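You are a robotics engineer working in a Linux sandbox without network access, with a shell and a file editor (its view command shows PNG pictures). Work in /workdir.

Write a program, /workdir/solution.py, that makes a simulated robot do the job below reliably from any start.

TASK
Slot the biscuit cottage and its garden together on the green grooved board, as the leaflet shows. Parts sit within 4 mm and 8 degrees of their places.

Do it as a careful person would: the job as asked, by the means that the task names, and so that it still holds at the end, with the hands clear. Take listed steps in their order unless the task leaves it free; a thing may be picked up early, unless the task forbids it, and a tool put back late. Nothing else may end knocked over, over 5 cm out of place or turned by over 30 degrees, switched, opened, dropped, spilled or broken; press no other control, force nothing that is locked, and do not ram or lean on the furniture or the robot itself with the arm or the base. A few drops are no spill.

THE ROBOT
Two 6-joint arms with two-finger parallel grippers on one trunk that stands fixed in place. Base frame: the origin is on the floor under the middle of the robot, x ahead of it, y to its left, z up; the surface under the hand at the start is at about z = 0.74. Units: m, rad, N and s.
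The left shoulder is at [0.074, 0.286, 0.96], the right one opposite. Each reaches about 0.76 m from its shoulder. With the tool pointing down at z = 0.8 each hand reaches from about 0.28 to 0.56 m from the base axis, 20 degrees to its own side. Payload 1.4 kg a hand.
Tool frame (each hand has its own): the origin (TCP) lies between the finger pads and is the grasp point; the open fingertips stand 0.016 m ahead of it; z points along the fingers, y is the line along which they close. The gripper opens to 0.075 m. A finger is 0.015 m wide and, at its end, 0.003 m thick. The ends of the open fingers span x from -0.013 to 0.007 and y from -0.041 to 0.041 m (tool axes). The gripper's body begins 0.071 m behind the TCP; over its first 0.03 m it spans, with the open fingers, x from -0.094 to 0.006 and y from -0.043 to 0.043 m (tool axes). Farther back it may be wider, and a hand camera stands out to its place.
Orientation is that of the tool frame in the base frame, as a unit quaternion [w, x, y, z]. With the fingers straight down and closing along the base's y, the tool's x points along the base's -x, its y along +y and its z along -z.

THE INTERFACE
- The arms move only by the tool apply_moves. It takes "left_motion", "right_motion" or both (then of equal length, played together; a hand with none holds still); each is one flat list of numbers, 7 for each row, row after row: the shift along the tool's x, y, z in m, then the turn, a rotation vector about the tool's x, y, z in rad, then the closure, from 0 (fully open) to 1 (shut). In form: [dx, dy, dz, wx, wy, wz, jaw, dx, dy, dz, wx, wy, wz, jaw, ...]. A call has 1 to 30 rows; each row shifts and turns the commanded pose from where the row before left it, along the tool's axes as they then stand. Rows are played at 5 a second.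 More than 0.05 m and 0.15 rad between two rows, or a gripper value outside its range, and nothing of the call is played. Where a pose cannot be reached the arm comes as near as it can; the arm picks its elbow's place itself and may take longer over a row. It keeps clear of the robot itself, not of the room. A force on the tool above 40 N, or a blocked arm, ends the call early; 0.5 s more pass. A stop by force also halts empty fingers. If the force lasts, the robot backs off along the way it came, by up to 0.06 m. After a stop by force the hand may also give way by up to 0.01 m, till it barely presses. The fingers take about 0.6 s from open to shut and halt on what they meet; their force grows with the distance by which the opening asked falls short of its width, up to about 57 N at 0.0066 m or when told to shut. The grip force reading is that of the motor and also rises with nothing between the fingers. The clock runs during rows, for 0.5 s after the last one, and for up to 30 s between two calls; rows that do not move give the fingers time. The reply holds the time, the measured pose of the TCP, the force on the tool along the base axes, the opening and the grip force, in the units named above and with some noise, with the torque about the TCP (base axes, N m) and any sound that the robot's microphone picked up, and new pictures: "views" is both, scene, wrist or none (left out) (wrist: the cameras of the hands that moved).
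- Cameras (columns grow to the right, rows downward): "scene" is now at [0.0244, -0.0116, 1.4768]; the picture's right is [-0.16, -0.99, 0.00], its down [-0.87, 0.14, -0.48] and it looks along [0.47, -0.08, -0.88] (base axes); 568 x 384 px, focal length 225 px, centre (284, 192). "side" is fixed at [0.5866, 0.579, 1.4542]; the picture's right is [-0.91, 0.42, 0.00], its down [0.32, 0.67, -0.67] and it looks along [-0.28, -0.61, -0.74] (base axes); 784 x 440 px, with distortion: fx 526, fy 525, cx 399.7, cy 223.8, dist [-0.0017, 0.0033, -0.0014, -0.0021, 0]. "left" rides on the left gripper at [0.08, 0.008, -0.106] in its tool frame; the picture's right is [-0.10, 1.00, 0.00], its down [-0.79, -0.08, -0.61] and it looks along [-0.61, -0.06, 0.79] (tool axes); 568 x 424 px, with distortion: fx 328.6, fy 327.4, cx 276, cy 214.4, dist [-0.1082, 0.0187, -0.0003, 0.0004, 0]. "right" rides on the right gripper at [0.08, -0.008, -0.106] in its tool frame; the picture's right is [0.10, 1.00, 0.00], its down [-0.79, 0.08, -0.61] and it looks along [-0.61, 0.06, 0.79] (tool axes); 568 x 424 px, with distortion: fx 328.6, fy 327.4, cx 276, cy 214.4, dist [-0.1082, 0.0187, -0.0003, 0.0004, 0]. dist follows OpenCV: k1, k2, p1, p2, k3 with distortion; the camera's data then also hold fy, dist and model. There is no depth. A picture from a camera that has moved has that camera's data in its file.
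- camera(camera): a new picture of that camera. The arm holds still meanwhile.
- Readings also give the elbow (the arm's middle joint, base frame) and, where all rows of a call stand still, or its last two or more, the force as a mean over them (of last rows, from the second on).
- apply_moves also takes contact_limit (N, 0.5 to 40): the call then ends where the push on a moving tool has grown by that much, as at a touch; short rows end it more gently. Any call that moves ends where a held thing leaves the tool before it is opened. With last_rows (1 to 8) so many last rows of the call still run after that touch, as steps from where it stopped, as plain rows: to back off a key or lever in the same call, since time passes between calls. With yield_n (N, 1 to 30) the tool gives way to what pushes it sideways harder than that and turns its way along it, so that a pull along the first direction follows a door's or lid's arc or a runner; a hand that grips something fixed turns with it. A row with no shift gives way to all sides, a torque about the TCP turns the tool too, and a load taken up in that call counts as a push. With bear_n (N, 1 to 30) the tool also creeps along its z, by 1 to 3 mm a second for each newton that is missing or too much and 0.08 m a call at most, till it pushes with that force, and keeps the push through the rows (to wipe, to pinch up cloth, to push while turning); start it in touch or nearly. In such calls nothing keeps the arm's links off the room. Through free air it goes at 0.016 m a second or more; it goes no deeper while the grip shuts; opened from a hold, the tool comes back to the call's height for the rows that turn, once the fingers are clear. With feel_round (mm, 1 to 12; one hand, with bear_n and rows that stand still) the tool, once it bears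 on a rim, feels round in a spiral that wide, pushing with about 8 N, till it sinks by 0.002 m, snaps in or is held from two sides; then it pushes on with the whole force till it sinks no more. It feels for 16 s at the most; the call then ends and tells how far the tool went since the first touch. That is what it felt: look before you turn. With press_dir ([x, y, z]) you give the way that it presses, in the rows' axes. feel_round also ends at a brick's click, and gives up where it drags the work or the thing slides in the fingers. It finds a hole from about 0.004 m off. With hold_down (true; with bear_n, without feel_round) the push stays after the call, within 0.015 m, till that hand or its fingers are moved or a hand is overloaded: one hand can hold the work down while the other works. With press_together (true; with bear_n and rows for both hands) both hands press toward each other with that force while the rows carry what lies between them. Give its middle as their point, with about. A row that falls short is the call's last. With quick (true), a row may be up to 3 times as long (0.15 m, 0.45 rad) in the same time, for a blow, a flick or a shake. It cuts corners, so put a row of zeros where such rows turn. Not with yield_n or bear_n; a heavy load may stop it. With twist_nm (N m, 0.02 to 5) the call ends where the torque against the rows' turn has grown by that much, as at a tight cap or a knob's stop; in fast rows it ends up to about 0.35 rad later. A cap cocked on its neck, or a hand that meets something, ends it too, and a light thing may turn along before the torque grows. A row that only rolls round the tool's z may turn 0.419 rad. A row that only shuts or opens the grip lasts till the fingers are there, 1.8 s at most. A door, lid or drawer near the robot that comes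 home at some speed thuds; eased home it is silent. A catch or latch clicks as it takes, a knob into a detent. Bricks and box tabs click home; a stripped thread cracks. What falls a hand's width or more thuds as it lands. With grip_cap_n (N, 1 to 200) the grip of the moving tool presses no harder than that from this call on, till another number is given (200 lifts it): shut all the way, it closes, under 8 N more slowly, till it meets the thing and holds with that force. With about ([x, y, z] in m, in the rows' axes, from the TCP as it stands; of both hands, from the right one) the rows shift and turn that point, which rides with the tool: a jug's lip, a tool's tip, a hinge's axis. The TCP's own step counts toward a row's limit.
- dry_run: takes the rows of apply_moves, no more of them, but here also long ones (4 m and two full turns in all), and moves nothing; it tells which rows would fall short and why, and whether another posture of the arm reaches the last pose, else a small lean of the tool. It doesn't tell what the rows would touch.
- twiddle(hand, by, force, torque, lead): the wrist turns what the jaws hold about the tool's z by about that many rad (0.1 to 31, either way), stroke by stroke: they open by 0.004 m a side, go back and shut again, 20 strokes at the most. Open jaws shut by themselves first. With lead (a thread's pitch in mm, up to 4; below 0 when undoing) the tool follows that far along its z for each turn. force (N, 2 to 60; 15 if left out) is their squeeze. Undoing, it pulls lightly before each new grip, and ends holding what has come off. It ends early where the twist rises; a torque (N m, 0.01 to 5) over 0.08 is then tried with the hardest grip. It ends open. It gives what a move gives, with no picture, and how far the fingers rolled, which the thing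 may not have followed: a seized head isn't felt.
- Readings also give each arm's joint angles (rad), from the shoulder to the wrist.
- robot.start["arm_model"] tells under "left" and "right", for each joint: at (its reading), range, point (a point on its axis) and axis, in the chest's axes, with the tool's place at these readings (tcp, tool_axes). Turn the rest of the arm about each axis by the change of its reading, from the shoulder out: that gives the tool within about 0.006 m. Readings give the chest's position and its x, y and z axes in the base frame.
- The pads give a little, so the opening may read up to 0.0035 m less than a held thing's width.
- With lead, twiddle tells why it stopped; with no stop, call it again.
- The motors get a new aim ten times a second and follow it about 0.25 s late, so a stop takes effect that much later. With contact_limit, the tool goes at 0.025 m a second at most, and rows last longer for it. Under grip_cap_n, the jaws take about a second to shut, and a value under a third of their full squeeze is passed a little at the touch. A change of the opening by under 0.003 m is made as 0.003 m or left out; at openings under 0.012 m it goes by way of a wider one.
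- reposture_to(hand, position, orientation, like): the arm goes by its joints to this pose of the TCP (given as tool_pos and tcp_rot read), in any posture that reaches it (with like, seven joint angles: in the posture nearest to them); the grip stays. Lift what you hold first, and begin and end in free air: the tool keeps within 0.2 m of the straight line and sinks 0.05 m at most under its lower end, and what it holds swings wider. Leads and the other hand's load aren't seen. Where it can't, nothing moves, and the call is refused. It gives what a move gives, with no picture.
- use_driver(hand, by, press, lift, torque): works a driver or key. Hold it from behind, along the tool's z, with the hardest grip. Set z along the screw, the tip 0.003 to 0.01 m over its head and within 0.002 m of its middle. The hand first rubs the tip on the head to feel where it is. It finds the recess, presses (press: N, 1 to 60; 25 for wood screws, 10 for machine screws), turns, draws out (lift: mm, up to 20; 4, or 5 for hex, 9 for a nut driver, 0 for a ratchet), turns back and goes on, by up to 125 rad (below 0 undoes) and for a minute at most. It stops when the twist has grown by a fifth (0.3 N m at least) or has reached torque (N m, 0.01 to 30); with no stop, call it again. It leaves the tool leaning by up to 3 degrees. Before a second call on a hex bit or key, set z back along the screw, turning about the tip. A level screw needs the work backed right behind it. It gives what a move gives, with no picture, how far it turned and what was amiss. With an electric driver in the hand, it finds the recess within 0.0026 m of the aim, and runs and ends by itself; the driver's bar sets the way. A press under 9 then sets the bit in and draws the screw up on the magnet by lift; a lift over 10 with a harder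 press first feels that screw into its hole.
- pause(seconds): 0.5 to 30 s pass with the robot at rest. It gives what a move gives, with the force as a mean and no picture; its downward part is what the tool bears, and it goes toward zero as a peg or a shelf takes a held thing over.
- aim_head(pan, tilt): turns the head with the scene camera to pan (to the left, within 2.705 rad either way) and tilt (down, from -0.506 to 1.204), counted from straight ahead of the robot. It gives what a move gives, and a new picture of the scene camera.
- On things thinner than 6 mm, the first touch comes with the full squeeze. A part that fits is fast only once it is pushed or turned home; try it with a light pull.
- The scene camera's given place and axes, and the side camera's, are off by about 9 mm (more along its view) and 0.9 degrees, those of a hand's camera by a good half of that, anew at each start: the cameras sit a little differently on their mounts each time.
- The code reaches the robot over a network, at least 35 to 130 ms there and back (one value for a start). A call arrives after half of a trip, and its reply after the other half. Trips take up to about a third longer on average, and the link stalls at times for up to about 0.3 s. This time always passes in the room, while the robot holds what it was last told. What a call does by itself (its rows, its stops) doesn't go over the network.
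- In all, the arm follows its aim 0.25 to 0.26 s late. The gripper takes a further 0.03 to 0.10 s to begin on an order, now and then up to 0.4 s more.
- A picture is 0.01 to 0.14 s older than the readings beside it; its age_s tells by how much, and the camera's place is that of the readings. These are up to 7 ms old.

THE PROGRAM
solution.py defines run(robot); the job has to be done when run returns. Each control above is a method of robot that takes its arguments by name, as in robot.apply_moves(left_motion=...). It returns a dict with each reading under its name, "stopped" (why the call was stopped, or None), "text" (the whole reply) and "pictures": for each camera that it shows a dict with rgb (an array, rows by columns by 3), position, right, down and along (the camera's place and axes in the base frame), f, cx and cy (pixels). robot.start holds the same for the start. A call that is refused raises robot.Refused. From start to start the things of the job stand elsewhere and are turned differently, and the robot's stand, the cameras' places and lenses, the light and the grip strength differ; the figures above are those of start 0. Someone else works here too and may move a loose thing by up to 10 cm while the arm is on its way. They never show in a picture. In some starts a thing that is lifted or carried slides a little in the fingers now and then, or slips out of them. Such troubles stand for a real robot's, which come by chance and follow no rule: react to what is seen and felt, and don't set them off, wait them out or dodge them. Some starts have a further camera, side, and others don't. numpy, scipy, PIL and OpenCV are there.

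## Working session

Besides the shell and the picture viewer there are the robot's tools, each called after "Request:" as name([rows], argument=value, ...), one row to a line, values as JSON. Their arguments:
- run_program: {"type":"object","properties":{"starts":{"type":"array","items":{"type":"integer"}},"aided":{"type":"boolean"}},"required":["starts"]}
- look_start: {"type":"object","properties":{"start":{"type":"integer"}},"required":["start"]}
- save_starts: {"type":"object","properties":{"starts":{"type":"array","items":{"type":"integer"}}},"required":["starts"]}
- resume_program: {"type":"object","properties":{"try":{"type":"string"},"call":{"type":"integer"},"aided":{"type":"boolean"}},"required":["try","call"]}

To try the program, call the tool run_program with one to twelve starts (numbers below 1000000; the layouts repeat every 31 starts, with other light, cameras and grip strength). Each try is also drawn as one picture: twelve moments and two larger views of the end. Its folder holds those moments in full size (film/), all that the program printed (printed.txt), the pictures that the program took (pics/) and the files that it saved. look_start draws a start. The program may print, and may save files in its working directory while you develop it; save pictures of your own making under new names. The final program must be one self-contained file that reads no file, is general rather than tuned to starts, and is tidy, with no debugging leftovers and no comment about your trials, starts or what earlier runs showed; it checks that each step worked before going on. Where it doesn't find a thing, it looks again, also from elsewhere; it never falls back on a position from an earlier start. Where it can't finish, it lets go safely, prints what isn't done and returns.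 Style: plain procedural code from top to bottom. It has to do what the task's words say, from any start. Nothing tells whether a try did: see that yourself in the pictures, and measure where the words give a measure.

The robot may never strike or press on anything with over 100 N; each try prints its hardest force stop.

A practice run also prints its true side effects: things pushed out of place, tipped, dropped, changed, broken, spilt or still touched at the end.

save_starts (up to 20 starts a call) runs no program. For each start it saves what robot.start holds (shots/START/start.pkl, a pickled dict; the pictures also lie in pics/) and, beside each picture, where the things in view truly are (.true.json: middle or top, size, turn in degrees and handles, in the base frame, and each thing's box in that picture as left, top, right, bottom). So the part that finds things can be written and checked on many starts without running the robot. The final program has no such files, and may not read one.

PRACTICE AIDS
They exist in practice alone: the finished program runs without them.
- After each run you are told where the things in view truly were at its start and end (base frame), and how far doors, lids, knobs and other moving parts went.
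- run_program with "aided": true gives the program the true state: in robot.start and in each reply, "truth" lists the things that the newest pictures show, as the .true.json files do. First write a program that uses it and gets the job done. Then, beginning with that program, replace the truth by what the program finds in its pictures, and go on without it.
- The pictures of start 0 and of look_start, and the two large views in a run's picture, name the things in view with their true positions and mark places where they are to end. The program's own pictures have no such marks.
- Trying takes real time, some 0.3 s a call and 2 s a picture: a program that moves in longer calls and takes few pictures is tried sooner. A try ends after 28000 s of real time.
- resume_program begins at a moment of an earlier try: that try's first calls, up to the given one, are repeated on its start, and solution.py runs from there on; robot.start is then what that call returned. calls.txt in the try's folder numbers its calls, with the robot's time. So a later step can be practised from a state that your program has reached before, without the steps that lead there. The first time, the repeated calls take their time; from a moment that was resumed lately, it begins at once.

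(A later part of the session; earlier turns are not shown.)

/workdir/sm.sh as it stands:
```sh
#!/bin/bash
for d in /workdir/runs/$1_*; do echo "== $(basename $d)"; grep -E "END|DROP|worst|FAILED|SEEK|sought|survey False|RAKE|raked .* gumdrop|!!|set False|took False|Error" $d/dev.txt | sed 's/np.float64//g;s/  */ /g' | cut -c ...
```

```bash
cd /workdir && cat src/i_look.py
```

```text
# ---------------------------------------------------------------- looking for things

NUDGED = (on_table(3, 2), on_table(10, 7))
UNSETTLED = (spread(3, 3, 5, 5, 5, 4),)
SETTLED, PROPPED = spread(0.8, 0.8, 0.8, 1.5, 1, 1), spread(4, 4, 4, 6, 6, 6)
CELL = 3 * MM
NOWHERE = shift(0.4, 0, 0)
HEAD_SQUARES = [(0.42, -0.32), (0.42, 0), (0.42, 0.32), (0.66, -0.32)], 0.24


def look(world, camera):
    """A new view from this camera."""
    view = make_view(world["robot"].camera(camera=camera)["pictures"][camera])
    view["camera"] = camera + " camera"
    if view["camera"] not in world["things"]:
        put(world, view["camera"], None, None, view["pose"], HEAD_ERROR)
    view["pose"] = pose_of(world, view["camera"])
    return view


def painted(view, bodies, points):
    """The colour, as its difference from the mat's, that the bodies show toward each of these points."""
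    eye = view["pose"][:3, 3]
    paint = cast(bodies, eye, unit(points.reshape(-1, 3) - eye))[1].reshape(points.shape[:2])
    return tones(RGB)[paint, 1:] - tones(RGB[PAINT["mat"]])[1:], paint


def level_grid(middle, half, z):
    line = np.arange(-round(half / CELL), round(half / CELL) + 1) * CELL
    return np.stack(np.meshgrid(middle[0] + line, middle[1] + line, [z], indexing="ij"), -1)[:, :, 0]


def resembles(seen, paint, least):
    """Where these colours are this paint's, at no less than this share of its strength."""
    colour = (tones(RGB[paint]) - tones(RGB[PAINT["mat"]]))[1:]
    share = np.clip(seen @ colour / (colour @ colour + 1e-6), least, 1.3)
    return np.linalg.norm(seen - share[..., None] * colour, axis=-1) < 0.06 + 0.18 * np.linalg.norm(colour)


def widened(mask):
    return cv2.dilate(mask.astype(np.uint8), np.ones((5, 5))) > 0


def unexplained(world, view, names, grid):
    """The picture's colours on this grid, blank wherever things other than those named account for them."""
    _, paint = painted(view, occluders(world, view["camera"], names), grid)
    pixels = project(view, grid.reshape(-1, 3)).reshape(*grid.shape[:2], 2)
    seen = sample(view["tones"], pixels)[..., 1:]
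    shown = in_picture(view, pixels, 1) & (paint != PAINT["finger"])
    whites = view["tones"][(view["tones"][..., 0] > np.median(view["tones"][..., 0]))
                           & (np.abs(view["tones"][..., 1:]).max(-1) < 0.2)]
    seen = seen - (np.median(whites[:, 1:], axis=0) if len(whites) else 0)
    for number in np.unique(paint):
        shown &= ~(resembles(seen, number, 0) & widened(paint == number))
    return (seen * shown[..., None]).astype(np.float32)


def sightings(world, view, name, rest, middle, half):
    """The likeliest poses of a thing that lies as rest does, near middle; best first, each with its score."""
    names = [name, *children(world, name)]
    bodies = [dict(body, pose=inv(pose_of(world, name)) @ body["pose"]) for body in bodies_of(world, names)]
    skin = carry(rest, skin_of(bodies[name in RACK_GROOVES:]))
    radius, level = np.linalg.norm(skin[:, :2], axis=1).max() + 0.01, TABLE_Z + skin[:, 2].mean()
    patch = level_grid(middle, radius, level)
    seen = unexplained(world, view, names, level_grid(middle, half + radius, level))
    kind = world["things"][name]["kind"]
    found = []
    span = 360 if name in PLATES or rest[2, 2] < 0.5 else 1 if kind == "gumdrop" else 180
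    for heading in np.arange(0, span, 6 if radius > 0.09 else 10) * DEG:
        pose = shift(*middle[:2], TABLE_Z) @ turn(z=heading) @ rest
        colours, _ = painted(view, [dict(body, pose=pose @ body["pose"]) for body in bodies], patch)
        colours = cv2.GaussianBlur(colours, (0, 0), 0.8)
        mask = cv2.dilate((np.abs(colours).max(-1) > 0.1).astype(np.float32), np.ones((7, 7)))
        score = 2 * cv2.matchTemplate(seen, colours, cv2.TM_CCORR) / (
            cv2.matchTemplate((seen ** 2).sum(-1), mask, cv2.TM_CCORR) + (colours ** 2).sum() + 1e-6)
        for cell in np.argwhere((score == cv2.dilate(score, np.ones((9, 9)))) & (score > 0.3)):
            found.append((score[tuple(cell)], shift(*(cell - (np.array(score.shape) - 1) / 2) * CELL) @ pose))
    return sorted(found, key=lambda sighting: -sighting[0])


def greenness(world, view, xs, ys):
    """How green the table's plane looks on this grid; masked where it is hidden."""
    grid = np.stack(np.meshgrid(xs, ys, [TABLE_Z], indexing="ij"), -1)[:, :, 0]
    pixels = project(view, grid.reshape(-1, 3)).reshape(*grid.shape[:2], 2)
    hidden = painted(view, occluders(world, view["camera"], []), grid)[1] != PAINT["mat"]
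    hidden = cv2.dilate(hidden.astype(np.uint8), np.ones((3, 21))) | ~in_picture(view, pixels, 1)
    return np.ma.array(-sample(view["tones"], pixels)[..., 1], mask=hidden)


def measure_room(world, view):
    """Finds the wall, where the green table ends on the right, and follows the leaflet's right edge down to its foot."""
    view["pose"], ys = pose_of(world, view["camera"]), np.arange(-0.64, 0.1, MM)
    green = greenness(world, view, np.arange(0.3, 0.7, 0.01), ys)
    rise = np.median([np.convolve(row, np.hanning(15), "same") for row in np.diff(green).filled(0)], axis=0)
    edge = rise[:np.searchsorted(ys, -0.38)].argmax()
    grey, mint = np.ma.median(green[:, edge - 15:edge - 8]), np.ma.median(green[:, edge + 8:edge + 15])
    mark_room(world)
    behind = greenness(world, view, world["corners"][1, 0] + np.arange(0.13, 0, -0.005), ys)[:, edge + 20:]
    ends = [ys[edge + 20 + (np.convolve(white, np.ones(10), "same") > 5).argmax()]
            for white in (np.abs(behind - grey) < (mint - grey) / 2).filled(False)]
    foot = np.median(ends[:5])
    for end in ends[5:]:
        foot = end if -2 * MM < end - foot < 8 * MM else foot
    world["wall"], world["leaflet"] = ys[edge], foot - 8 * MM
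    mark_room(world)


def distinct(found, count):
    """The first few of these sightings that differ in place or heading."""
    kept = []
    for score, pose in sorted(found, key=lambda sighting: -sighting[0]):
        if all(np.linalg.norm(pose[:3, 3] - k[:3, 3]) > 0.02 or pose[:3, 0] @ k[:3, 0] < 0.8 for _, k in kept):
            kept.append((score, pose))
    return kept[:count]


def viewpoints(world, hand, point, distances, elevations, count=600):
    """Random reachable joint angles at which the hand's camera has this point in the clear part of its picture."""
    random, mount = world["random"], world["things"][hand + " camera"]["local"]
    bearing = np.arctan2(*(point - SHOULDER[hand][:3, 3])[1::-1])
    for _ in range(count):
        sight = turn(z=bearing + random.uniform(-1.9, 1.9)) @ turn(y=np.pi / 2 + random.uniform(*elevations) * DEG)
        camera = (shift(*point) @ sight @ shift(z=-random.uniform(*distances)) @ turn(z=random.uniform(-np.pi, np.pi))
                  @ turn(x=-random.uniform(6, 20) * DEG))
        if strain(world, hand, camera @ inv(mount)) < 0.3:
            yield joints_for(shoulder_of(world, hand), camera @ inv(mount)), camera


def watch(world, hand, names, distances=(0.2, 0.36), elevations=(20, 60), unlike=None, avoid=()):
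    """Moves this hand to where its camera sees the most of these things, and otherwise than from the point unlike.

    It keeps clear of the other arm, and of any bodies to avoid."""
    if children(world, hand):
        return False
    movers = bodies_of(world, names)
    around = surroundings(world, [], [*arm_now(world, other(hand)), *avoid])
    others = bodies_of(world, all_but(world, names)) + arm_now(world, other(hand))
    shoulder, middle, choices = shoulder_of(world, hand), skin_of(movers).mean(0), []
    for joints, camera in viewpoints(world, hand, middle, distances, elevations, 3000):
        if arm_gap(world, around, hand, joints, FULL_OPENING) > 20 * MM:
            edges = visible_edges(dict(world["lens"][hand], pose=camera), movers,
                                  others + arm_bodies(shoulder, joints, FULL_OPENING)[:3])
            sight = unit(middle - camera[:3, 3])
            score = edges["weight"].sum() / np.sqrt(np.linalg.norm(middle - camera[:3, 3])) if edges else 0
            if world["things"][names[0]]["kind"] in (*HALF_OUTLINES, "roof"):
                score *= 0.3 + abs(sight @ (movers[0]["pose"] @ movers[0]["solids"][0]["frame"])[:3, 2])
            if unlike is not None:
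                score *= 0.2 + np.linalg.norm(np.cross(sight, unit(middle - unlike)))
            choices.append((score, joints))
        if len(choices) == 20:
            break
    choices.sort(key=lambda choice: -choice[0])
    return any(score > 0 and travel(world, hand, joints, FULL_OPENING) for score, joints in choices[:10])


def fits(share):
    return share is not None and share >= GOOD_SHARE


def missing(world, name):
    return pose_of(world, name)[2, 3] < TABLE_Z / 2


def nearest_first(point):
    return HANDS if point[1] > -0.02 else HANDS[::-1]


def confirm(world, view, name):
    """Tracks what a thing stands on and then the thing itself; the share of its edges that match."""
    parent = world["things"][name]["parent"]
    if parent:
        track(world, view, parent, NUDGED)
    return track(world, view, name, UNSETTLED if parent else NUDGED)


def inspect(world, name, looks=1):
    """Takes close looks at a thing from different sides, if need be with each hand; True if so many of them find it."""
    unlike = None
    for hand in nearest_first(pose_of(world, name)[:3, 3]) * looks:
        if looks and watch(world, hand, showing(world, name), (0.2, 0.28), (35, 80), unlike):
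            looks -= fits(confirm(world, look(world, hand), name))
            unlike = pose_of(world, hand + " camera")[:3, 3]
    return looks == 0


def lay_down(world, name, pose):
    """Notes a thing as lying free on the table at about this pose."""
    world["things"][name].update(parent=None, local=pose)
    reset_unknowns(world, name, own_axes(world, name, on_table(5, 4)))


def lies_clear(world, name):
    """Whether a thing, laid flat on the table, would have nothing else under it or against it."""
    others = cKDTree(skin_of(bodies_of(world, all_but(world, [name]))))
    return others.query(skin_of(bodies_of(world, [name])))[0].min() > 8 * MM


def table_sightings(world, view, name, middles, half):
    """The two likeliest poses of a thing that lies or stands in these squares.

    What is wholly on the leaflet or among the other things on the table is no part."""
    kind = world["things"][name]["kind"]
    found = [sighting for middle, rest in product(middles, [lying_pose(kind)] + [np.eye(4)] * (kind in HALF_OUTLINES))
             for sighting in sightings(world, view, name, rest, middle, half)]
    points = np.outer((-1, 0, 1), (0.045 * (kind == "roof"), 0, 0))
    return distinct([(score, pose) for score, pose in found
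                     if name in PLATES or any(is_free(world, point) for point in carry(pose, points))], 2)


def overlook(world, point, eyes=()):
    """A view of this point from a hand high above it, or far from these earlier viewpoints; None if no hand gets there."""
    choices = []
    for hand in HANDS:
        around = surroundings(world, [], arm_now(world, other(hand)))
        clear = ((joints, camera[:3, 3]) for joints, camera in viewpoints(world, hand, point, (0.3, 0.36), (50, 90))
                 if not children(world, hand) and arm_gap(world, around, hand, joints, FULL_OPENING) == FAR)
        choices += [(min((np.linalg.norm(eye - earlier) for earlier in eyes), default=eye[2]), hand, joints)
                    for joints, eye in islice(clear, 12)]
    for _, hand, joints in sorted(choices, key=lambda choice: -choice[0])[:4]:
        if travel(world, hand, joints, FULL_OPENING):
            return look(world, hand)
    return None


def clue_from(world, view, name, middle):
    """What a view tells of a lost part, ray by ray through a grid on the table.

    Each ray votes for it (1), against it (-1) or not at all, down to the height where it meets something else."""
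    grid, eye = level_grid(middle, 0.24, TABLE_Z), view["pose"][:3, 3]
    rays, solid = unit(grid.reshape(-1, 3) - eye), SHAPES[world["things"][name]["kind"]][0]
    far, paint, *_ = cast(occluders(world, view["camera"], [name]), eye, rays)
    seen, paints = unexplained(world, view, [name], grid), [solid["face"], solid.get("side", solid["face"])]
    telling = in_picture(view, project(view, grid.reshape(-1, 3)), 1).reshape(grid.shape[:2])
    telling &= ~widened(np.isin(paint, paints).reshape(telling.shape))
    votes = np.where(np.any([resembles(seen, each, 0.7) for each in paints], axis=0), 1.0, -1.0 * telling)
    votes = np.pad(cv2.GaussianBlur(votes, (0, 0), 0.8)[1:-1, 1:-1], 1)
    heights = (eye[2] + far * rays[:, 2]).reshape(votes.shape)
    return {"eye": eye, "corner": grid[0, 0], "map": np.dstack([votes, heights]).astype(np.float32)}


def agreement(clues, points, normals):
    """How well the clues bear out each of many poses of a flat part, given by points on it and its face's normal."""
    total = np.zeros(len(points))
    for clue in clues:
        sight = points - clue["eye"]
        cells = (clue["eye"] + sight * (TABLE_Z - clue["eye"][2]) / sight[..., 2:] - clue["corner"]) / CELL
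        votes, heights = sample(clue["map"], cells[..., 1::-1]).transpose(2, 0, 1)
        facing = 0.15 + np.abs((normals * unit(sight.mean(1))).sum(1))
        total += facing * (votes * (points[..., 2] > heights - 3 * MM)).mean(1)
    return total


def likely_poses(world, kind, clues, near):
    """The two poses near this point that agree best with the clues, climbed to from many random ones."""
    random, middle, tumbles = world["random"], SKINS[kind].mean(0), kind != "gumdrop"
    skin, normal = random.choice(SKINS[kind], 150) - middle, SHAPES[kind][0]["frame"][:3, 2]
    core = skin - 0.7 * np.outer(skin @ normal, normal)
    turns = Rotation.from_rotvec(Rotation.random(8000, random).as_rotvec() * tumbles).as_matrix()
    places = np.r_[near[:2], TABLE_Z] + random.uniform((-0.12, -0.12, 0), (0.12, 0.12, 0.1), (len(turns), 3))
    scores = np.full(len(turns), -np.inf)
    for stride in np.geomspace(1, 0.04, 240):
        steps = random.normal(size=(2, len(turns), 3)) * stride
        new_turns = Rotation.from_rotvec(0.4 * steps[0] * tumbles).as_matrix() @ turns
        new_places = places + 0.012 * steps[1]
        new_places[:, 2] = np.maximum(new_places[:, 2], TABLE_Z - (new_turns[:, 2] @ skin.T).min(1))
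        new_scores = agreement(clues, core @ new_turns.transpose(0, 2, 1) + new_places[:, None], new_turns @ normal)
        better = new_scores > scores
        turns[better], places[better], scores[better] = new_turns[better], new_places[better], new_scores[better]
        best = np.argsort(-scores)[:max(int(0.9 * len(scores)), 200)]
        turns, places, scores = turns[best], places[best], scores[best]
    poses = [shift(*place) @ turn(*rotation) @ shift(*-middle)
             for place, rotation in zip(places, Rotation.from_matrix(turns).as_rotvec())]
    return distinct([(score, pose) for score, pose in zip(scores, poses) if score > max(0.25, 0.8 * scores[0])], 2)


def find_tumbled(world, name, near):
    """Finds a part near this point however it lies, by its colours in three views; True once close looks confirm it."""
    kind, clues = world["things"][name]["kind"], []
    lay_down(world, name, NOWHERE)
    for _ in range(3):
        view = overlook(world, np.r_[near[:2], TABLE_Z + 0.02], [clue["eye"] for clue in clues])
        if view:
            for plate in PLATES:
                track(world, view, plate, NUDGED)
            view["pose"] = pose_of(world, view["camera"])
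            clues.append(clue_from(world, view, name, near))
    for _, pose in likely_poses(world, kind, clues, near):
        if kind == "roof" and pose[2, 2] < 0:
            pose = pose @ shift(z=8 * MM) @ turn(x=np.pi)
        put(world, name, kind, None, pose, PROPPED)
        if inspect(world, name, 2):
            if in_place(world, name):
                put(world, name, kind, "board", inv(pose_of(world, "board")) @ pose_of(world, name), SETTLED)
            return True
    return False


def find_lying(world, view, name, middles, half):
    """Follows up the sightings of a thing in these squares of a view; True once a close look confirms one."""
    lay_down(world, name, NOWHERE)
    for _, pose in table_sightings(world, view, name, middles, half):
        lay_down(world, name, pose)
        if inspect(world, name) if name in PLATES or lies_clear(world, name) else find_tumbled(world, name, pose[:3, 3]):
            return True
    return False


def seek(world, name):
    """Searches for a thing that is not where it was: from the head, close by with the hands, then all over the table."""
    near = pose_of(world, name)[:3, 3]
    lay_down(world, name, NOWHERE)
    park_both(world)
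    found = (find_lying(world, look(world, "scene"), name, *HEAD_SQUARES)
             or name not in PLATES and find_tumbled(world, name, near))
    spots = [np.array((x, y, TABLE_Z)) for x in (0.3, 0.5, 0.7) for y in (-0.42, -0.2, 0.02, 0.24)]
    for point in sorted([np.r_[near[:2], TABLE_Z], *spots], key=lambda point: np.linalg.norm(point - near)):
        if not found and is_free(world, point):
            view = overlook(world, point)
            found = bool(view) and find_lying(world, view, name, [point], 0.14)
    if not found:
        lay_down(world, name, NOWHERE)
    mark_room(world)
    return found


def calibrate(world, hand):
    """Learns the arm's errors from views of the board in widely differing postures; True if enough of them fit."""
    around = surroundings(world, [], arm_now(world, other(hand)))
    choices = [joints for joints, _ in viewpoints(world, hand, pose_of(world, "board")[:3, 3], (0.22, 0.3), (45, 90))
               if arm_gap(world, around, hand, joints, FULL_OPENING) > 0.035]
    postures, learned = [], 0
    while choices and len(postures) < 5:
        postures.append(max(choices, key=lambda joints: min(np.linalg.norm(joints - p) for p in postures or [PARK[hand]])))
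    for joints in sorted(postures, key=lambda joints: joints[5]):
        if travel(world, hand, joints, FULL_OPENING):
            if not (fits(track(world, look(world, hand), "board")) or seek(world, "board")):
                return False
            learned += 1
    return learned >= 3


def survey(world):
    """Finds the kit from the head, and with the board learns how the arms and their cameras truly stand."""
    put(world, "board", "board", None, NOWHERE, on_table(5, 4))
    for rack in RACK_GROOVES:
        put_rack(world, rack, NOWHERE, on_table(5, 4))
    for kind in ("roof", "gumdrop"):
        for number in (1, 2):
            put(world, f"{kind} {number}", kind, None, NOWHERE, on_table(5, 4))
    mark_room(world)
    park_both(world)
    world["robot"].aim_head(pan=0.0, tilt=1.05)
    view = look(world, "scene")
    for name in children(world, None):
        for _, pose in table_sightings(world, view, name, *HEAD_SQUARES)[:1]:
            lay_down(world, name, pose)
            track(world, view, name)
        if name == PLATES[-1]:
            measure_room(world, view)
    if missing(world, "board") and not seek(world, "board"):
        return False
    if not all(calibrate(world, hand) and park(world, hand) for hand in HANDS):
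        return False
    measure_room(world, view)
    found = all(inspect(world, name) or seek(world, name) for name in children(world, None)[1:])
    mark_room(world)
    world["front"] = skin_of(bodies_of(world, children(world, None)))[:, 0].min()
    return found
```

```bash
cd /workdir && python3 - <<'E'
import cv2,numpy as np,glob,os
fs=sorted(glob.glob('runs/082_start316/pics/*.png'))
fs=[f for f in fs if int(os.path.basename(f)[:3])>=60]
ims=[]
for f in fs:
    im=cv2.resize(cv2.imread(f),(380,284));cv2.putText(im,os.path.basename(f)[:-4],(4,18),0,.6,(0,0,255),2);ims.append(im)
while len(ims)%5: ims.append(ims[0]*0)
cv2.imwrite('v/o.png',np.vstack([np.hstack(ims[i:i+5]) for i in range(0,len(ims),5)]))
print(len(fs))
E
cat sol_dev.py; cat runs/082_start316/printed.txt | head -3
```

```text
33
import sys; sys.path.insert(0,'/workdir')
import devrun,core
def run(robot): devrun.main(robot,core.run)
Not done: 1 x cleft tree not in place.
Not done: 2 x wall not in place.
Not done: 1 x pointed tree not in place.
```

View /workdir/v/o.png

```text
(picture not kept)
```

```bash
cd /workdir && cat v/ends.py; python3 v/ends.py 082; for d in runs/082_*; do echo $d $(wc -l < $d/printed.txt); done; cp sol_dev.py solution.py
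```

```text
"""ends.py RUN: crops round the cottage in the last hand pictures that show it"""
import sys,glob,cv2,numpy as np
tiles=[]
for d in sorted(glob.glob(f'/workdir/runs/{sys.argv[1]}_*'),key=lambda d:int(d.split('start')[1])):
    got=0
    for f in sorted(glob.glob(d+'/pics/*.png'),key=lambda f:-int(f.split('/')[-1].split('_')[0]))[:8]:
        im=cv2.imread(f);b,g,r=[im[...,i].astype(float)+8 for i in range(3)]
        pink=((r/g>1.3)&(r/g<2.1)&(b/g>1.0)&(r>110)).astype(np.uint8)
        n,lab,st,c=cv2.connectedComponentsWithStats(cv2.dilate(pink,np.ones((15,15))))
        if n<2 or 'scene' in f or got==2: continue
        k=1+st[1:,4].argmax();x,y=c[k];s=130
        if st[k,4]<1500: continue
        t=cv2.getRectSubPix(im,(2*s,2*s),(float(x),float(y)));t=cv2.resize(t[::-1,::-1],(330,330),interpolation=cv2.INTER_CUBIC)
        cv2.putText(t,d.split('start')[1]+' '+f.split('/')[-1][:-4],(4,16),0,.55,(255,0,0),2);tiles.append(t);got+=1
    tiles+=[np.zeros((330,330,3),np.uint8)]*(2-got)
tiles+=[np.zeros((330,330,3),np.uint8)]*(-len(tiles)%4)
cv2.imwrite('/workdir/v/o.png',np.vstack([np.hstack(tiles[i:i+4]) for i in range(0,len(tiles),4)]))
runs/082_start310 0
runs/082_start311 0
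runs/082_start312 0
runs/082_start313 0
runs/082_start314 0
runs/082_start315 0
runs/082_start316 10
runs/082_start317 0
runs/082_start318 0
runs/082_start319 0
```

Request:
run_program(starts=[316], aided=true)

```text
start 316: the program ran to its end; ended at 720 s after 228 calls; force stops 0; side effects: none; picture: runs/083_start316/film.png
truly, at the start (base frame, m): grooved board middle [0.387, -0.078, 0.747], turned 95.0 degrees; wall biscuit middle [0.543, 0.194, 0.778], turned -92.0 degrees; wall biscuit middle [0.501, 0.195, 0.778], turned -92.0 degrees; gable biscuit middle [0.627, 0.191, 0.807], turned -92.0 degrees; gable biscuit middle [0.585, 0.192, 0.807], turned -92.0 degrees; cleft tree biscuit middle [0.553, -0.415, 0.784], turned -97.0 degrees; pointed tree biscuit middle [0.608, -0.329, 0.793], turned -97.0 degrees; frog biscuit middle [0.564, -0.323, 0.775], turned -97.0 degrees; toadstool biscuit middle [0.508, -0.41, 0.772], turned -97.0 degrees; fence biscuit middle [0.464, -0.405, 0.767], turned -97.0 degrees; fence biscuit middle [0.474, -0.313, 0.767], turned -97.0 degrees; fence biscuit middle [0.419, -0.399, 0.767], turned -97.0 degrees; fence biscuit middle [0.429, -0.308, 0.767], turned -97.0 degrees; gate biscuit middle [0.519, -0.318, 0.771], turned -97.0 degrees; roof biscuit middle [0.412, 0.216, 0.744], turned -83.0 degrees; roof biscuit middle [0.319, 0.239, 0.744], turned -89.0 degrees
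truly, at the end (base frame, m): grooved board middle [0.453, -0.101, 0.747], turned 95.0 degrees; wall biscuit middle [0.328, 0.112, 0.744], turned -135.0 degrees; wall biscuit middle [0.427, -0.185, 0.775], turned -175.0 degrees; gable biscuit middle [0.624, 0.191, 0.807], turned -91.0 degrees; gable biscuit middle [0.582, 0.191, 0.807], turned -91.0 degrees; cleft tree biscuit middle [0.391, -0.024, 0.781], turned -84.0 degrees; pointed tree biscuit middle [0.608, -0.329, 0.793], turned -97.0 degrees; frog biscuit middle [0.564, -0.323, 0.775], turned -97.0 degrees; toadstool biscuit middle [0.508, -0.41, 0.772], turned -97.0 degrees; fence biscuit middle [0.464, -0.405, 0.767], turned -97.0 degrees; fence biscuit middle [0.474, -0.313, 0.767], turned -97.0 degrees; fence biscuit middle [0.419, -0.399, 0.767], turned -97.0 degrees; fence biscuit middle [0.429, -0.308, 0.767], turned -97.0 degrees; gate biscuit middle [0.519, -0.318, 0.771], turned -97.0 degrees; roof biscuit middle [0.412, 0.216, 0.744], turned -83.0 degrees; roof biscuit middle [0.319, 0.239, 0.744], turned -89.0 degrees
```

```bash
cd /workdir && sed 's/np.float64//g;s/  */ /g' runs/083_start316/dev.txt | cut -c1-190 | head -120
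```

```text
 2 travel left True [0.329 0.33 1.151] lead [ 0.6 -0.2 1.2] [ 0.1 -0.1 0.1] call 1
 3 travel right True [ 0.33 -0.31 1.15] lead [-0.5 0.2 0.2] [-0.3 -0.2 -0.1] call 2
 8 sight board [(0.95, 387.0, -72.0), (0.88, 369.0, -60.0)]
 9 pic 0 scene board 0.69 rel 8.2 own [0.2 0.6 0. ] [ 0. -0. -1.8] 
 11 sight house rack [(0.91, 564.0, 198.0), (0.88, 585.0, 198.0)]
 11 pic 0 scene house rack 0.77 rel 3.6 own [0.7 1.2 0. ] [-0. -0. -2.5] 
 14 sight garden rack [(0.82, 510.0, -359.0), (0.51, 531.0, -365.0)]
 14 pic 0 scene garden rack 0.76 rel 1.1 own [-0.1 -0.4 0. ] [ 0. -0. -1.] 
 14 room wall -490.0 leaflet -268.0
 15 sight roof 1 [(0.94, 414.0, 225.0), (0.91, 321.0, 248.0)]
 15 pic 0 scene roof 1 0.44 rel 0.0 own [0. 0. 0.] [0. 0. 0.] 
 15 sight roof 2 [(0.91, 321.0, 248.0), (0.74, 327.0, 240.0)]
 15 pic 0 scene roof 2 0.86 rel 2.7 own [-1.8 0.5 0. ] [-0. -0. 0.2] 
 16 sight gumdrop 1 [(0.95, 594.0, -201.0), (0.94, 300.0, -368.0)]
 16 pic 0 scene gumdrop 1 None rel 0.0 own [0. 0. 0.] [0. 0. 0.] 
 16 sight gumdrop 2 [(0.94, 300.0, -368.0), (0.39, 219.0, -195.0)]
 16 pic 0 scene gumdrop 2 None rel 0.0 own [0. 0. 0.] [0. 0. 0.] 
 25 travel left True [0.364 0.052 0.843] lead [0.3 0.6 1.1] [-0.1 0.3 -0.4] call 5
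 26 pic 1 left board 0.77 rel 10.0 own [-0.9 0. -0. ] [0. 0. 0.1] 
 28 travel left True [ 0.348 -0.035 0.838] lead [-0.6 -2.3 -2.4] [ 0.3 -0.2 0.3] call 7
 29 pic 2 left board 0.87 rel 84.1 own [-14.2 -8.9 -0. ] [ 0. -0. 1.] 
 30 travel left False [ 0.335 -0.017 0.827] lead [-0.6 -2.3 -2.4] [ 0.3 -0.2 0.3] call 8
 35 travel left True [ 0.349 -0.026 0.77 ] lead [ 9.7 -21.6 17.4] [ 2.7 0.1 -0.4] call 10
 35 pic 3 left board 0.08 rel 0.0 own [0. 0. 0.] [0. 0. 0.] 
 35 SEEK board [396. -85. 740.] call 11
 41 travel left True [0.344 0.34 1.046] lead [ 0.4 1. -1.6] [ 0.1 -0.5 0.1] call 13
 45 sight board [(0.96, 465.0, -108.0), (0.86, 447.0, -95.0)]
 50 travel right True [ 0.455 -0.118 0.82 ] lead [-0.9 -0.4 2.4] [ 0.2 0.4 -0.3] call 15
 50 watch right True dist 210.0
 51 pic 5 right board 0.89 rel 13.9 own [3.4 0.9 0. ] [0. 0. 0.2] 
 51 sought True board [ 464. -105. 740.]
 54 travel right True [ 0.33 -0.308 1.147] lead [ 1.4 1.6 -0.3] [-0.1 -0.3 0.3] call 17
 55 travel left False [0.344 0.34 1.046] lead [ 0.1 0.9 -1.7] [ 0. -0.6 0.1] call 17
 62 travel right True [ 0.417 -0.157 0.864] lead [-2.4 1.6 1.3] [-0.2 0.3 -0.5] call 19
 62 pic 6 right board 0.87 rel 2.9 own [-0.7 1.9 -0. ] [-0. -0. -2.5] 
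 66 travel right True [ 0.434 -0.07 0.835] lead [-2.3 0.1 0.1] [ 0.2 0.5 -0.1] call 21
 66 pic 7 right board 0.84 rel 1.7 own [-0.8 0.2 0. ] [ 0. -0. -0.2] 
 69 travel right True [ 0.416 -0.156 0.861] lead [-0.7 0.1 -1.6] [-0.1 -0.6 0.2] call 23
 70 pic 8 right board 0.85 rel 2.1 own [0.1 0.3 0. ] [ 0. -0. 0.1] 
 74 travel right True [ 0.465 -0.066 0.851] lead [ 0.7 -0.3 1.6] [ 0.2 -0.3 0.1] call 25
 75 pic 9 right board 0.85 rel 2.5 own [ 0.2 -0.6 0. ] [ 0. -0. -0.2] 
 78 travel right True [ 0.421 -0.163 0.839] lead [-0.1 1.7 -1.9] [-0.8 0.3 0.1] call 27
 79 pic 10 right board 0.87 rel 2.0 own [ 0.3 0.1 -0. ] [-0. -0. 0.2] 
 82 travel right True [ 0.333 -0.308 1.147] lead [ 0.1 1.4 -2.4] [ 0. -0.1 -0.2] call 29
 82 room wall -503.0 leaflet -278.0
 92 travel left True [0.483 0.202 0.83 ] lead [-3.3 -1.5 0.9] [0.2 0.1 0.1] call 31
 92 watch left True dist 261.0
 93 pic 11 left house rack 0.71 rel 41.2 own [-28.8 11.6 0. ] [ 0. -0. 1.4] 
 98 travel right True [ 0.429 -0.361 0.844] lead [ 0.8 1.7 -0.3] [-0.1 0. -0.3] call 33
 98 watch right True dist 223.0
 98 pic 12 right garden rack 0.77 rel 12.8 own [-0.7 -5. -0. ] [ 0. -0. -0.6] 
 106 watch left False dist 237.0
 107 watch right False dist 659.0
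 107 SEEK roof 1 [414. 225. 740.] call 34
 118 travel left True [0.347 0.342 1.045] lead [ 0.8 -1.3 0.6] [ 0.3 -0.6 0. ] call 36
 121 travel right True [ 0.338 -0.323 1.15 ] lead [ 0. 2.2 -1.3] [-0.2 -0.4 0.2] call 37
 122 sight roof 1 [(0.95, 420.0, 213.0), (0.78, 423.0, 210.0)]
 129 watch left False dist 412.0
 137 travel right True [0.417 0.157 0.838] lead [ 1. -0.3 1.4] [-0.1 0.4 0.2] call 39
 137 watch right True dist 240.0
 138 pic 14 right roof 1 0.8 rel 4.6 own [1.2 1.5 0. ] [ 0. -0. -3.] 
 138 sought True roof 1 [418. 214. 740.]
 147 watch left False dist 353.0
 154 travel right True [0.334 0.198 0.823] lead [ 1.5 -2.6 1.7] [ 0.4 0.3 -0. ] call 41
 154 watch right True dist 220.0
 154 pic 15 right roof 2 0.95 rel 5.1 own [0.8 0.6 0. ] [-0. -0. 0.] 
 162 travel right True [ 0.563 -0.166 0.827] lead [-2.2 1.8 3.4] [-0.3 0.3 -0.4] call 44
 162 watch right True dist 227.0
 162 pic 16 right gumdrop 1 1.0 rel 13.2 own [ 7.1 -8.1 0. ] [-0. 0. 0.] 
 167 travel right True [ 0.326 -0.351 0.844] lead [0.5 1.5 3. ] [-0.4 0.2 0.3] call 46
 167 watch right True dist 233.0
 168 pic 17 right gumdrop 2 1.0 rel 16.7 own [ 5.7 -12.1 0. ] [-0. 0. 0.] 
 168 survey True
 168 board [ 460.4 -104.5 740. ] [ 0. 0. 95.2]
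 168 house rack [581.7 215.5 740. ] [ 0. -0. -90.8]
 168 garden rack [ 517.4 -368. 740. ] [ 0. -0. -97.1]
 168 roof 1 [418.7 215.2 740. ] [ 0. -0. 96.7]
 168 roof 2 [325.6 236.8 740. ] [ 0. -0. 90.4]
 168 gumdrop 1 [ 599.9 -208.6 740. ] [-0. 0. 0.]
 168 gumdrop 2 [ 305.7 -380.1 740. ] [-0. 0. 0.]
 168 TAKE cleft tree 8 right edge-14 at [-0. -1. 64.] tilt 0 cost 0.1 to board [82. 56.] call 47
 171 travel right True [ 0.555 -0.42 0.866] lead [1.3 0.6 3.9] [-0.5 0.5 -0.2] call 48
 172 pic 18 right garden rack 0.89 rel 4.8 own [-0.1 1.6 -0. ] [ 0. -0. 0.1] 
 174 reach True [-0.4 0.1 1.6] [-0.3 0.1 -0.1] call 51
 175 reach True [-0.1 0.4 -3.3] [-0.3 0. -0.1] call 52
 176 reach True [-1.4 -0. -0.9] [-0.2 -0.6 -0.1] call 53
 179 squeezed 42.4 12.6
 182 reach True [ 1. -0.2 0.1] [ 0. 0.5 -0.1] call 57
 182 took True 0.0422 12.1 call 57
 189 travel right True [ 0.4 -0.027 0.835] lead [ 2.7 -0.5 3. ] [ 0.1 -0.1 -0.1] call 58
 193 watch left False dist 530.0
 197 pic 19 right board 0.9 rel 1.4 own [ 0. -0. -0.] [-0. -0. 0.] 
 197 pic 19 right cleft tree 8 0.86 rel 1.5 own [ 0.1 0.2 -0.8] [-1.5 -0.2 -0.2] TRUE-EST [-0.9 -0.5 -0.7] tilt 1/2
 199 pic 20 right board 0.9 rel 1.1 own [ 0. 0. -0.] [-0. -0. 0.] 
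 201 pic 21 right board 0.9 rel 0.4 own [-0. -0. -0.] [-0. -0. 0.] 
 201 line True 22.7/2.7/4 9.5/2.9/-3 11.4/0.7/-5
 205 lower False 11.4/0.7/-5 10.9/2.4/0 9.4/2.8/4 9.3/2.7/9
 209 reach True [-0. 1.1 -1.5] [0.2 0.1 0.1] call 69
 212 watch left False dist 530.0
 216 pic 22 right board 0.89 rel 0.9 own [-0.1 -0. -0. ] [-0. -0. -0.1] 
 216 pic 22 right cleft tree 8 0.84 rel 0.7 own [ 0.1 0.2 -0.5] [-0.4 -0.1 -0.1] TRUE-EST [-1.2 -0. -0.4] tilt 2/0
 217 pic 23 right board 0.89 rel 1.2 own [-0.2 -0.1 0. ] [ 0. -0. 0.] 
 219 pic 24 right board 0.9 rel 1.3 own [ 0.1 0.1 -0. ] [-0. -0. 0.1] 
 221 pic 25 right board 0.91 rel 0.5 own [ 0. 0. -0.] [-0. -0. 0.] 
 221 line True 9.5/3.5/0 21.4/2.7/-5 17.9/2.5/-2 16.9/1.3/-2 16.3/0.3/-2
 225 lower True 16.3/0.3/-2 15.5/1.5/3 9.4/0.7/2 4.2/0.7/2 0.1/0.4/4
 227 pic 26 right board 0.88 rel 0.9 own [-0.4 -0.1 0. ] [-0. 0. -0.1] 
 227 pic 26 right cleft tree 8 0.89 rel 0.3 own [ 0.2 -0.2 -0.2] [-0.2 -0.2 0. ] TRUE-EST [-1.3 -0. 0.2] tilt 1/0
 229 reach True [ 1.5 -0.4 4.8] [ 0.2 0.3 -0.1] call 84
 230 pic 27 right board 0.9 rel 1.1 own [ 0.3 -0.6 0. ] [ 0. 0. -0.1] 
 230 pic 27 right cleft tree 8 0.92 rel 0.5 own [-0.2 -0.3 -0. ] [-0.2 0.1 0.1] TRUE-EST [-0.1 -0.6 0. ] tilt 0/0
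 230 set True cleft tree 8 misfit [0.2 0.2] pre -0.2/1.6/0 call 85 t 243.7
 246 TAKE wall 1 right face-56 at [-47. 0. 48.] tilt 0 cost 5.3 to board [-81. 36.] call 85
 256 travel right True [ 0.334 -0.316 1.15 ] lead [ 0. 0.1 -0.1] [-0.3 0.4 -0. ] call 86
 261 travel right True [0.52 0.145 0.838] lead [-2.5 2.1 -0.2] [-0.2 -0.1 -0.2] call 89
 262 pic 28 right house rack 0.68 rel 24.7 own [21.2 -8.9 0. ] [-0. -0. -1.8] 
 262 took False 0.024 0.1 call 90
 276 TAKE wall 1 right face-56 at [-47. 0. 48.] tilt 0 cost 3.5 to board [-81. 36.] call 90
 285 travel right True [ 0.337 -0.313 1.152] lead [ 3.5 0.4 -2.6] [0. 0.4 0.2] call 91
 290 travel right True [0.509 0.151 0.848] lead [2.5 1.4 0.6] [-0.2 0.1 -0.1] call 94
```

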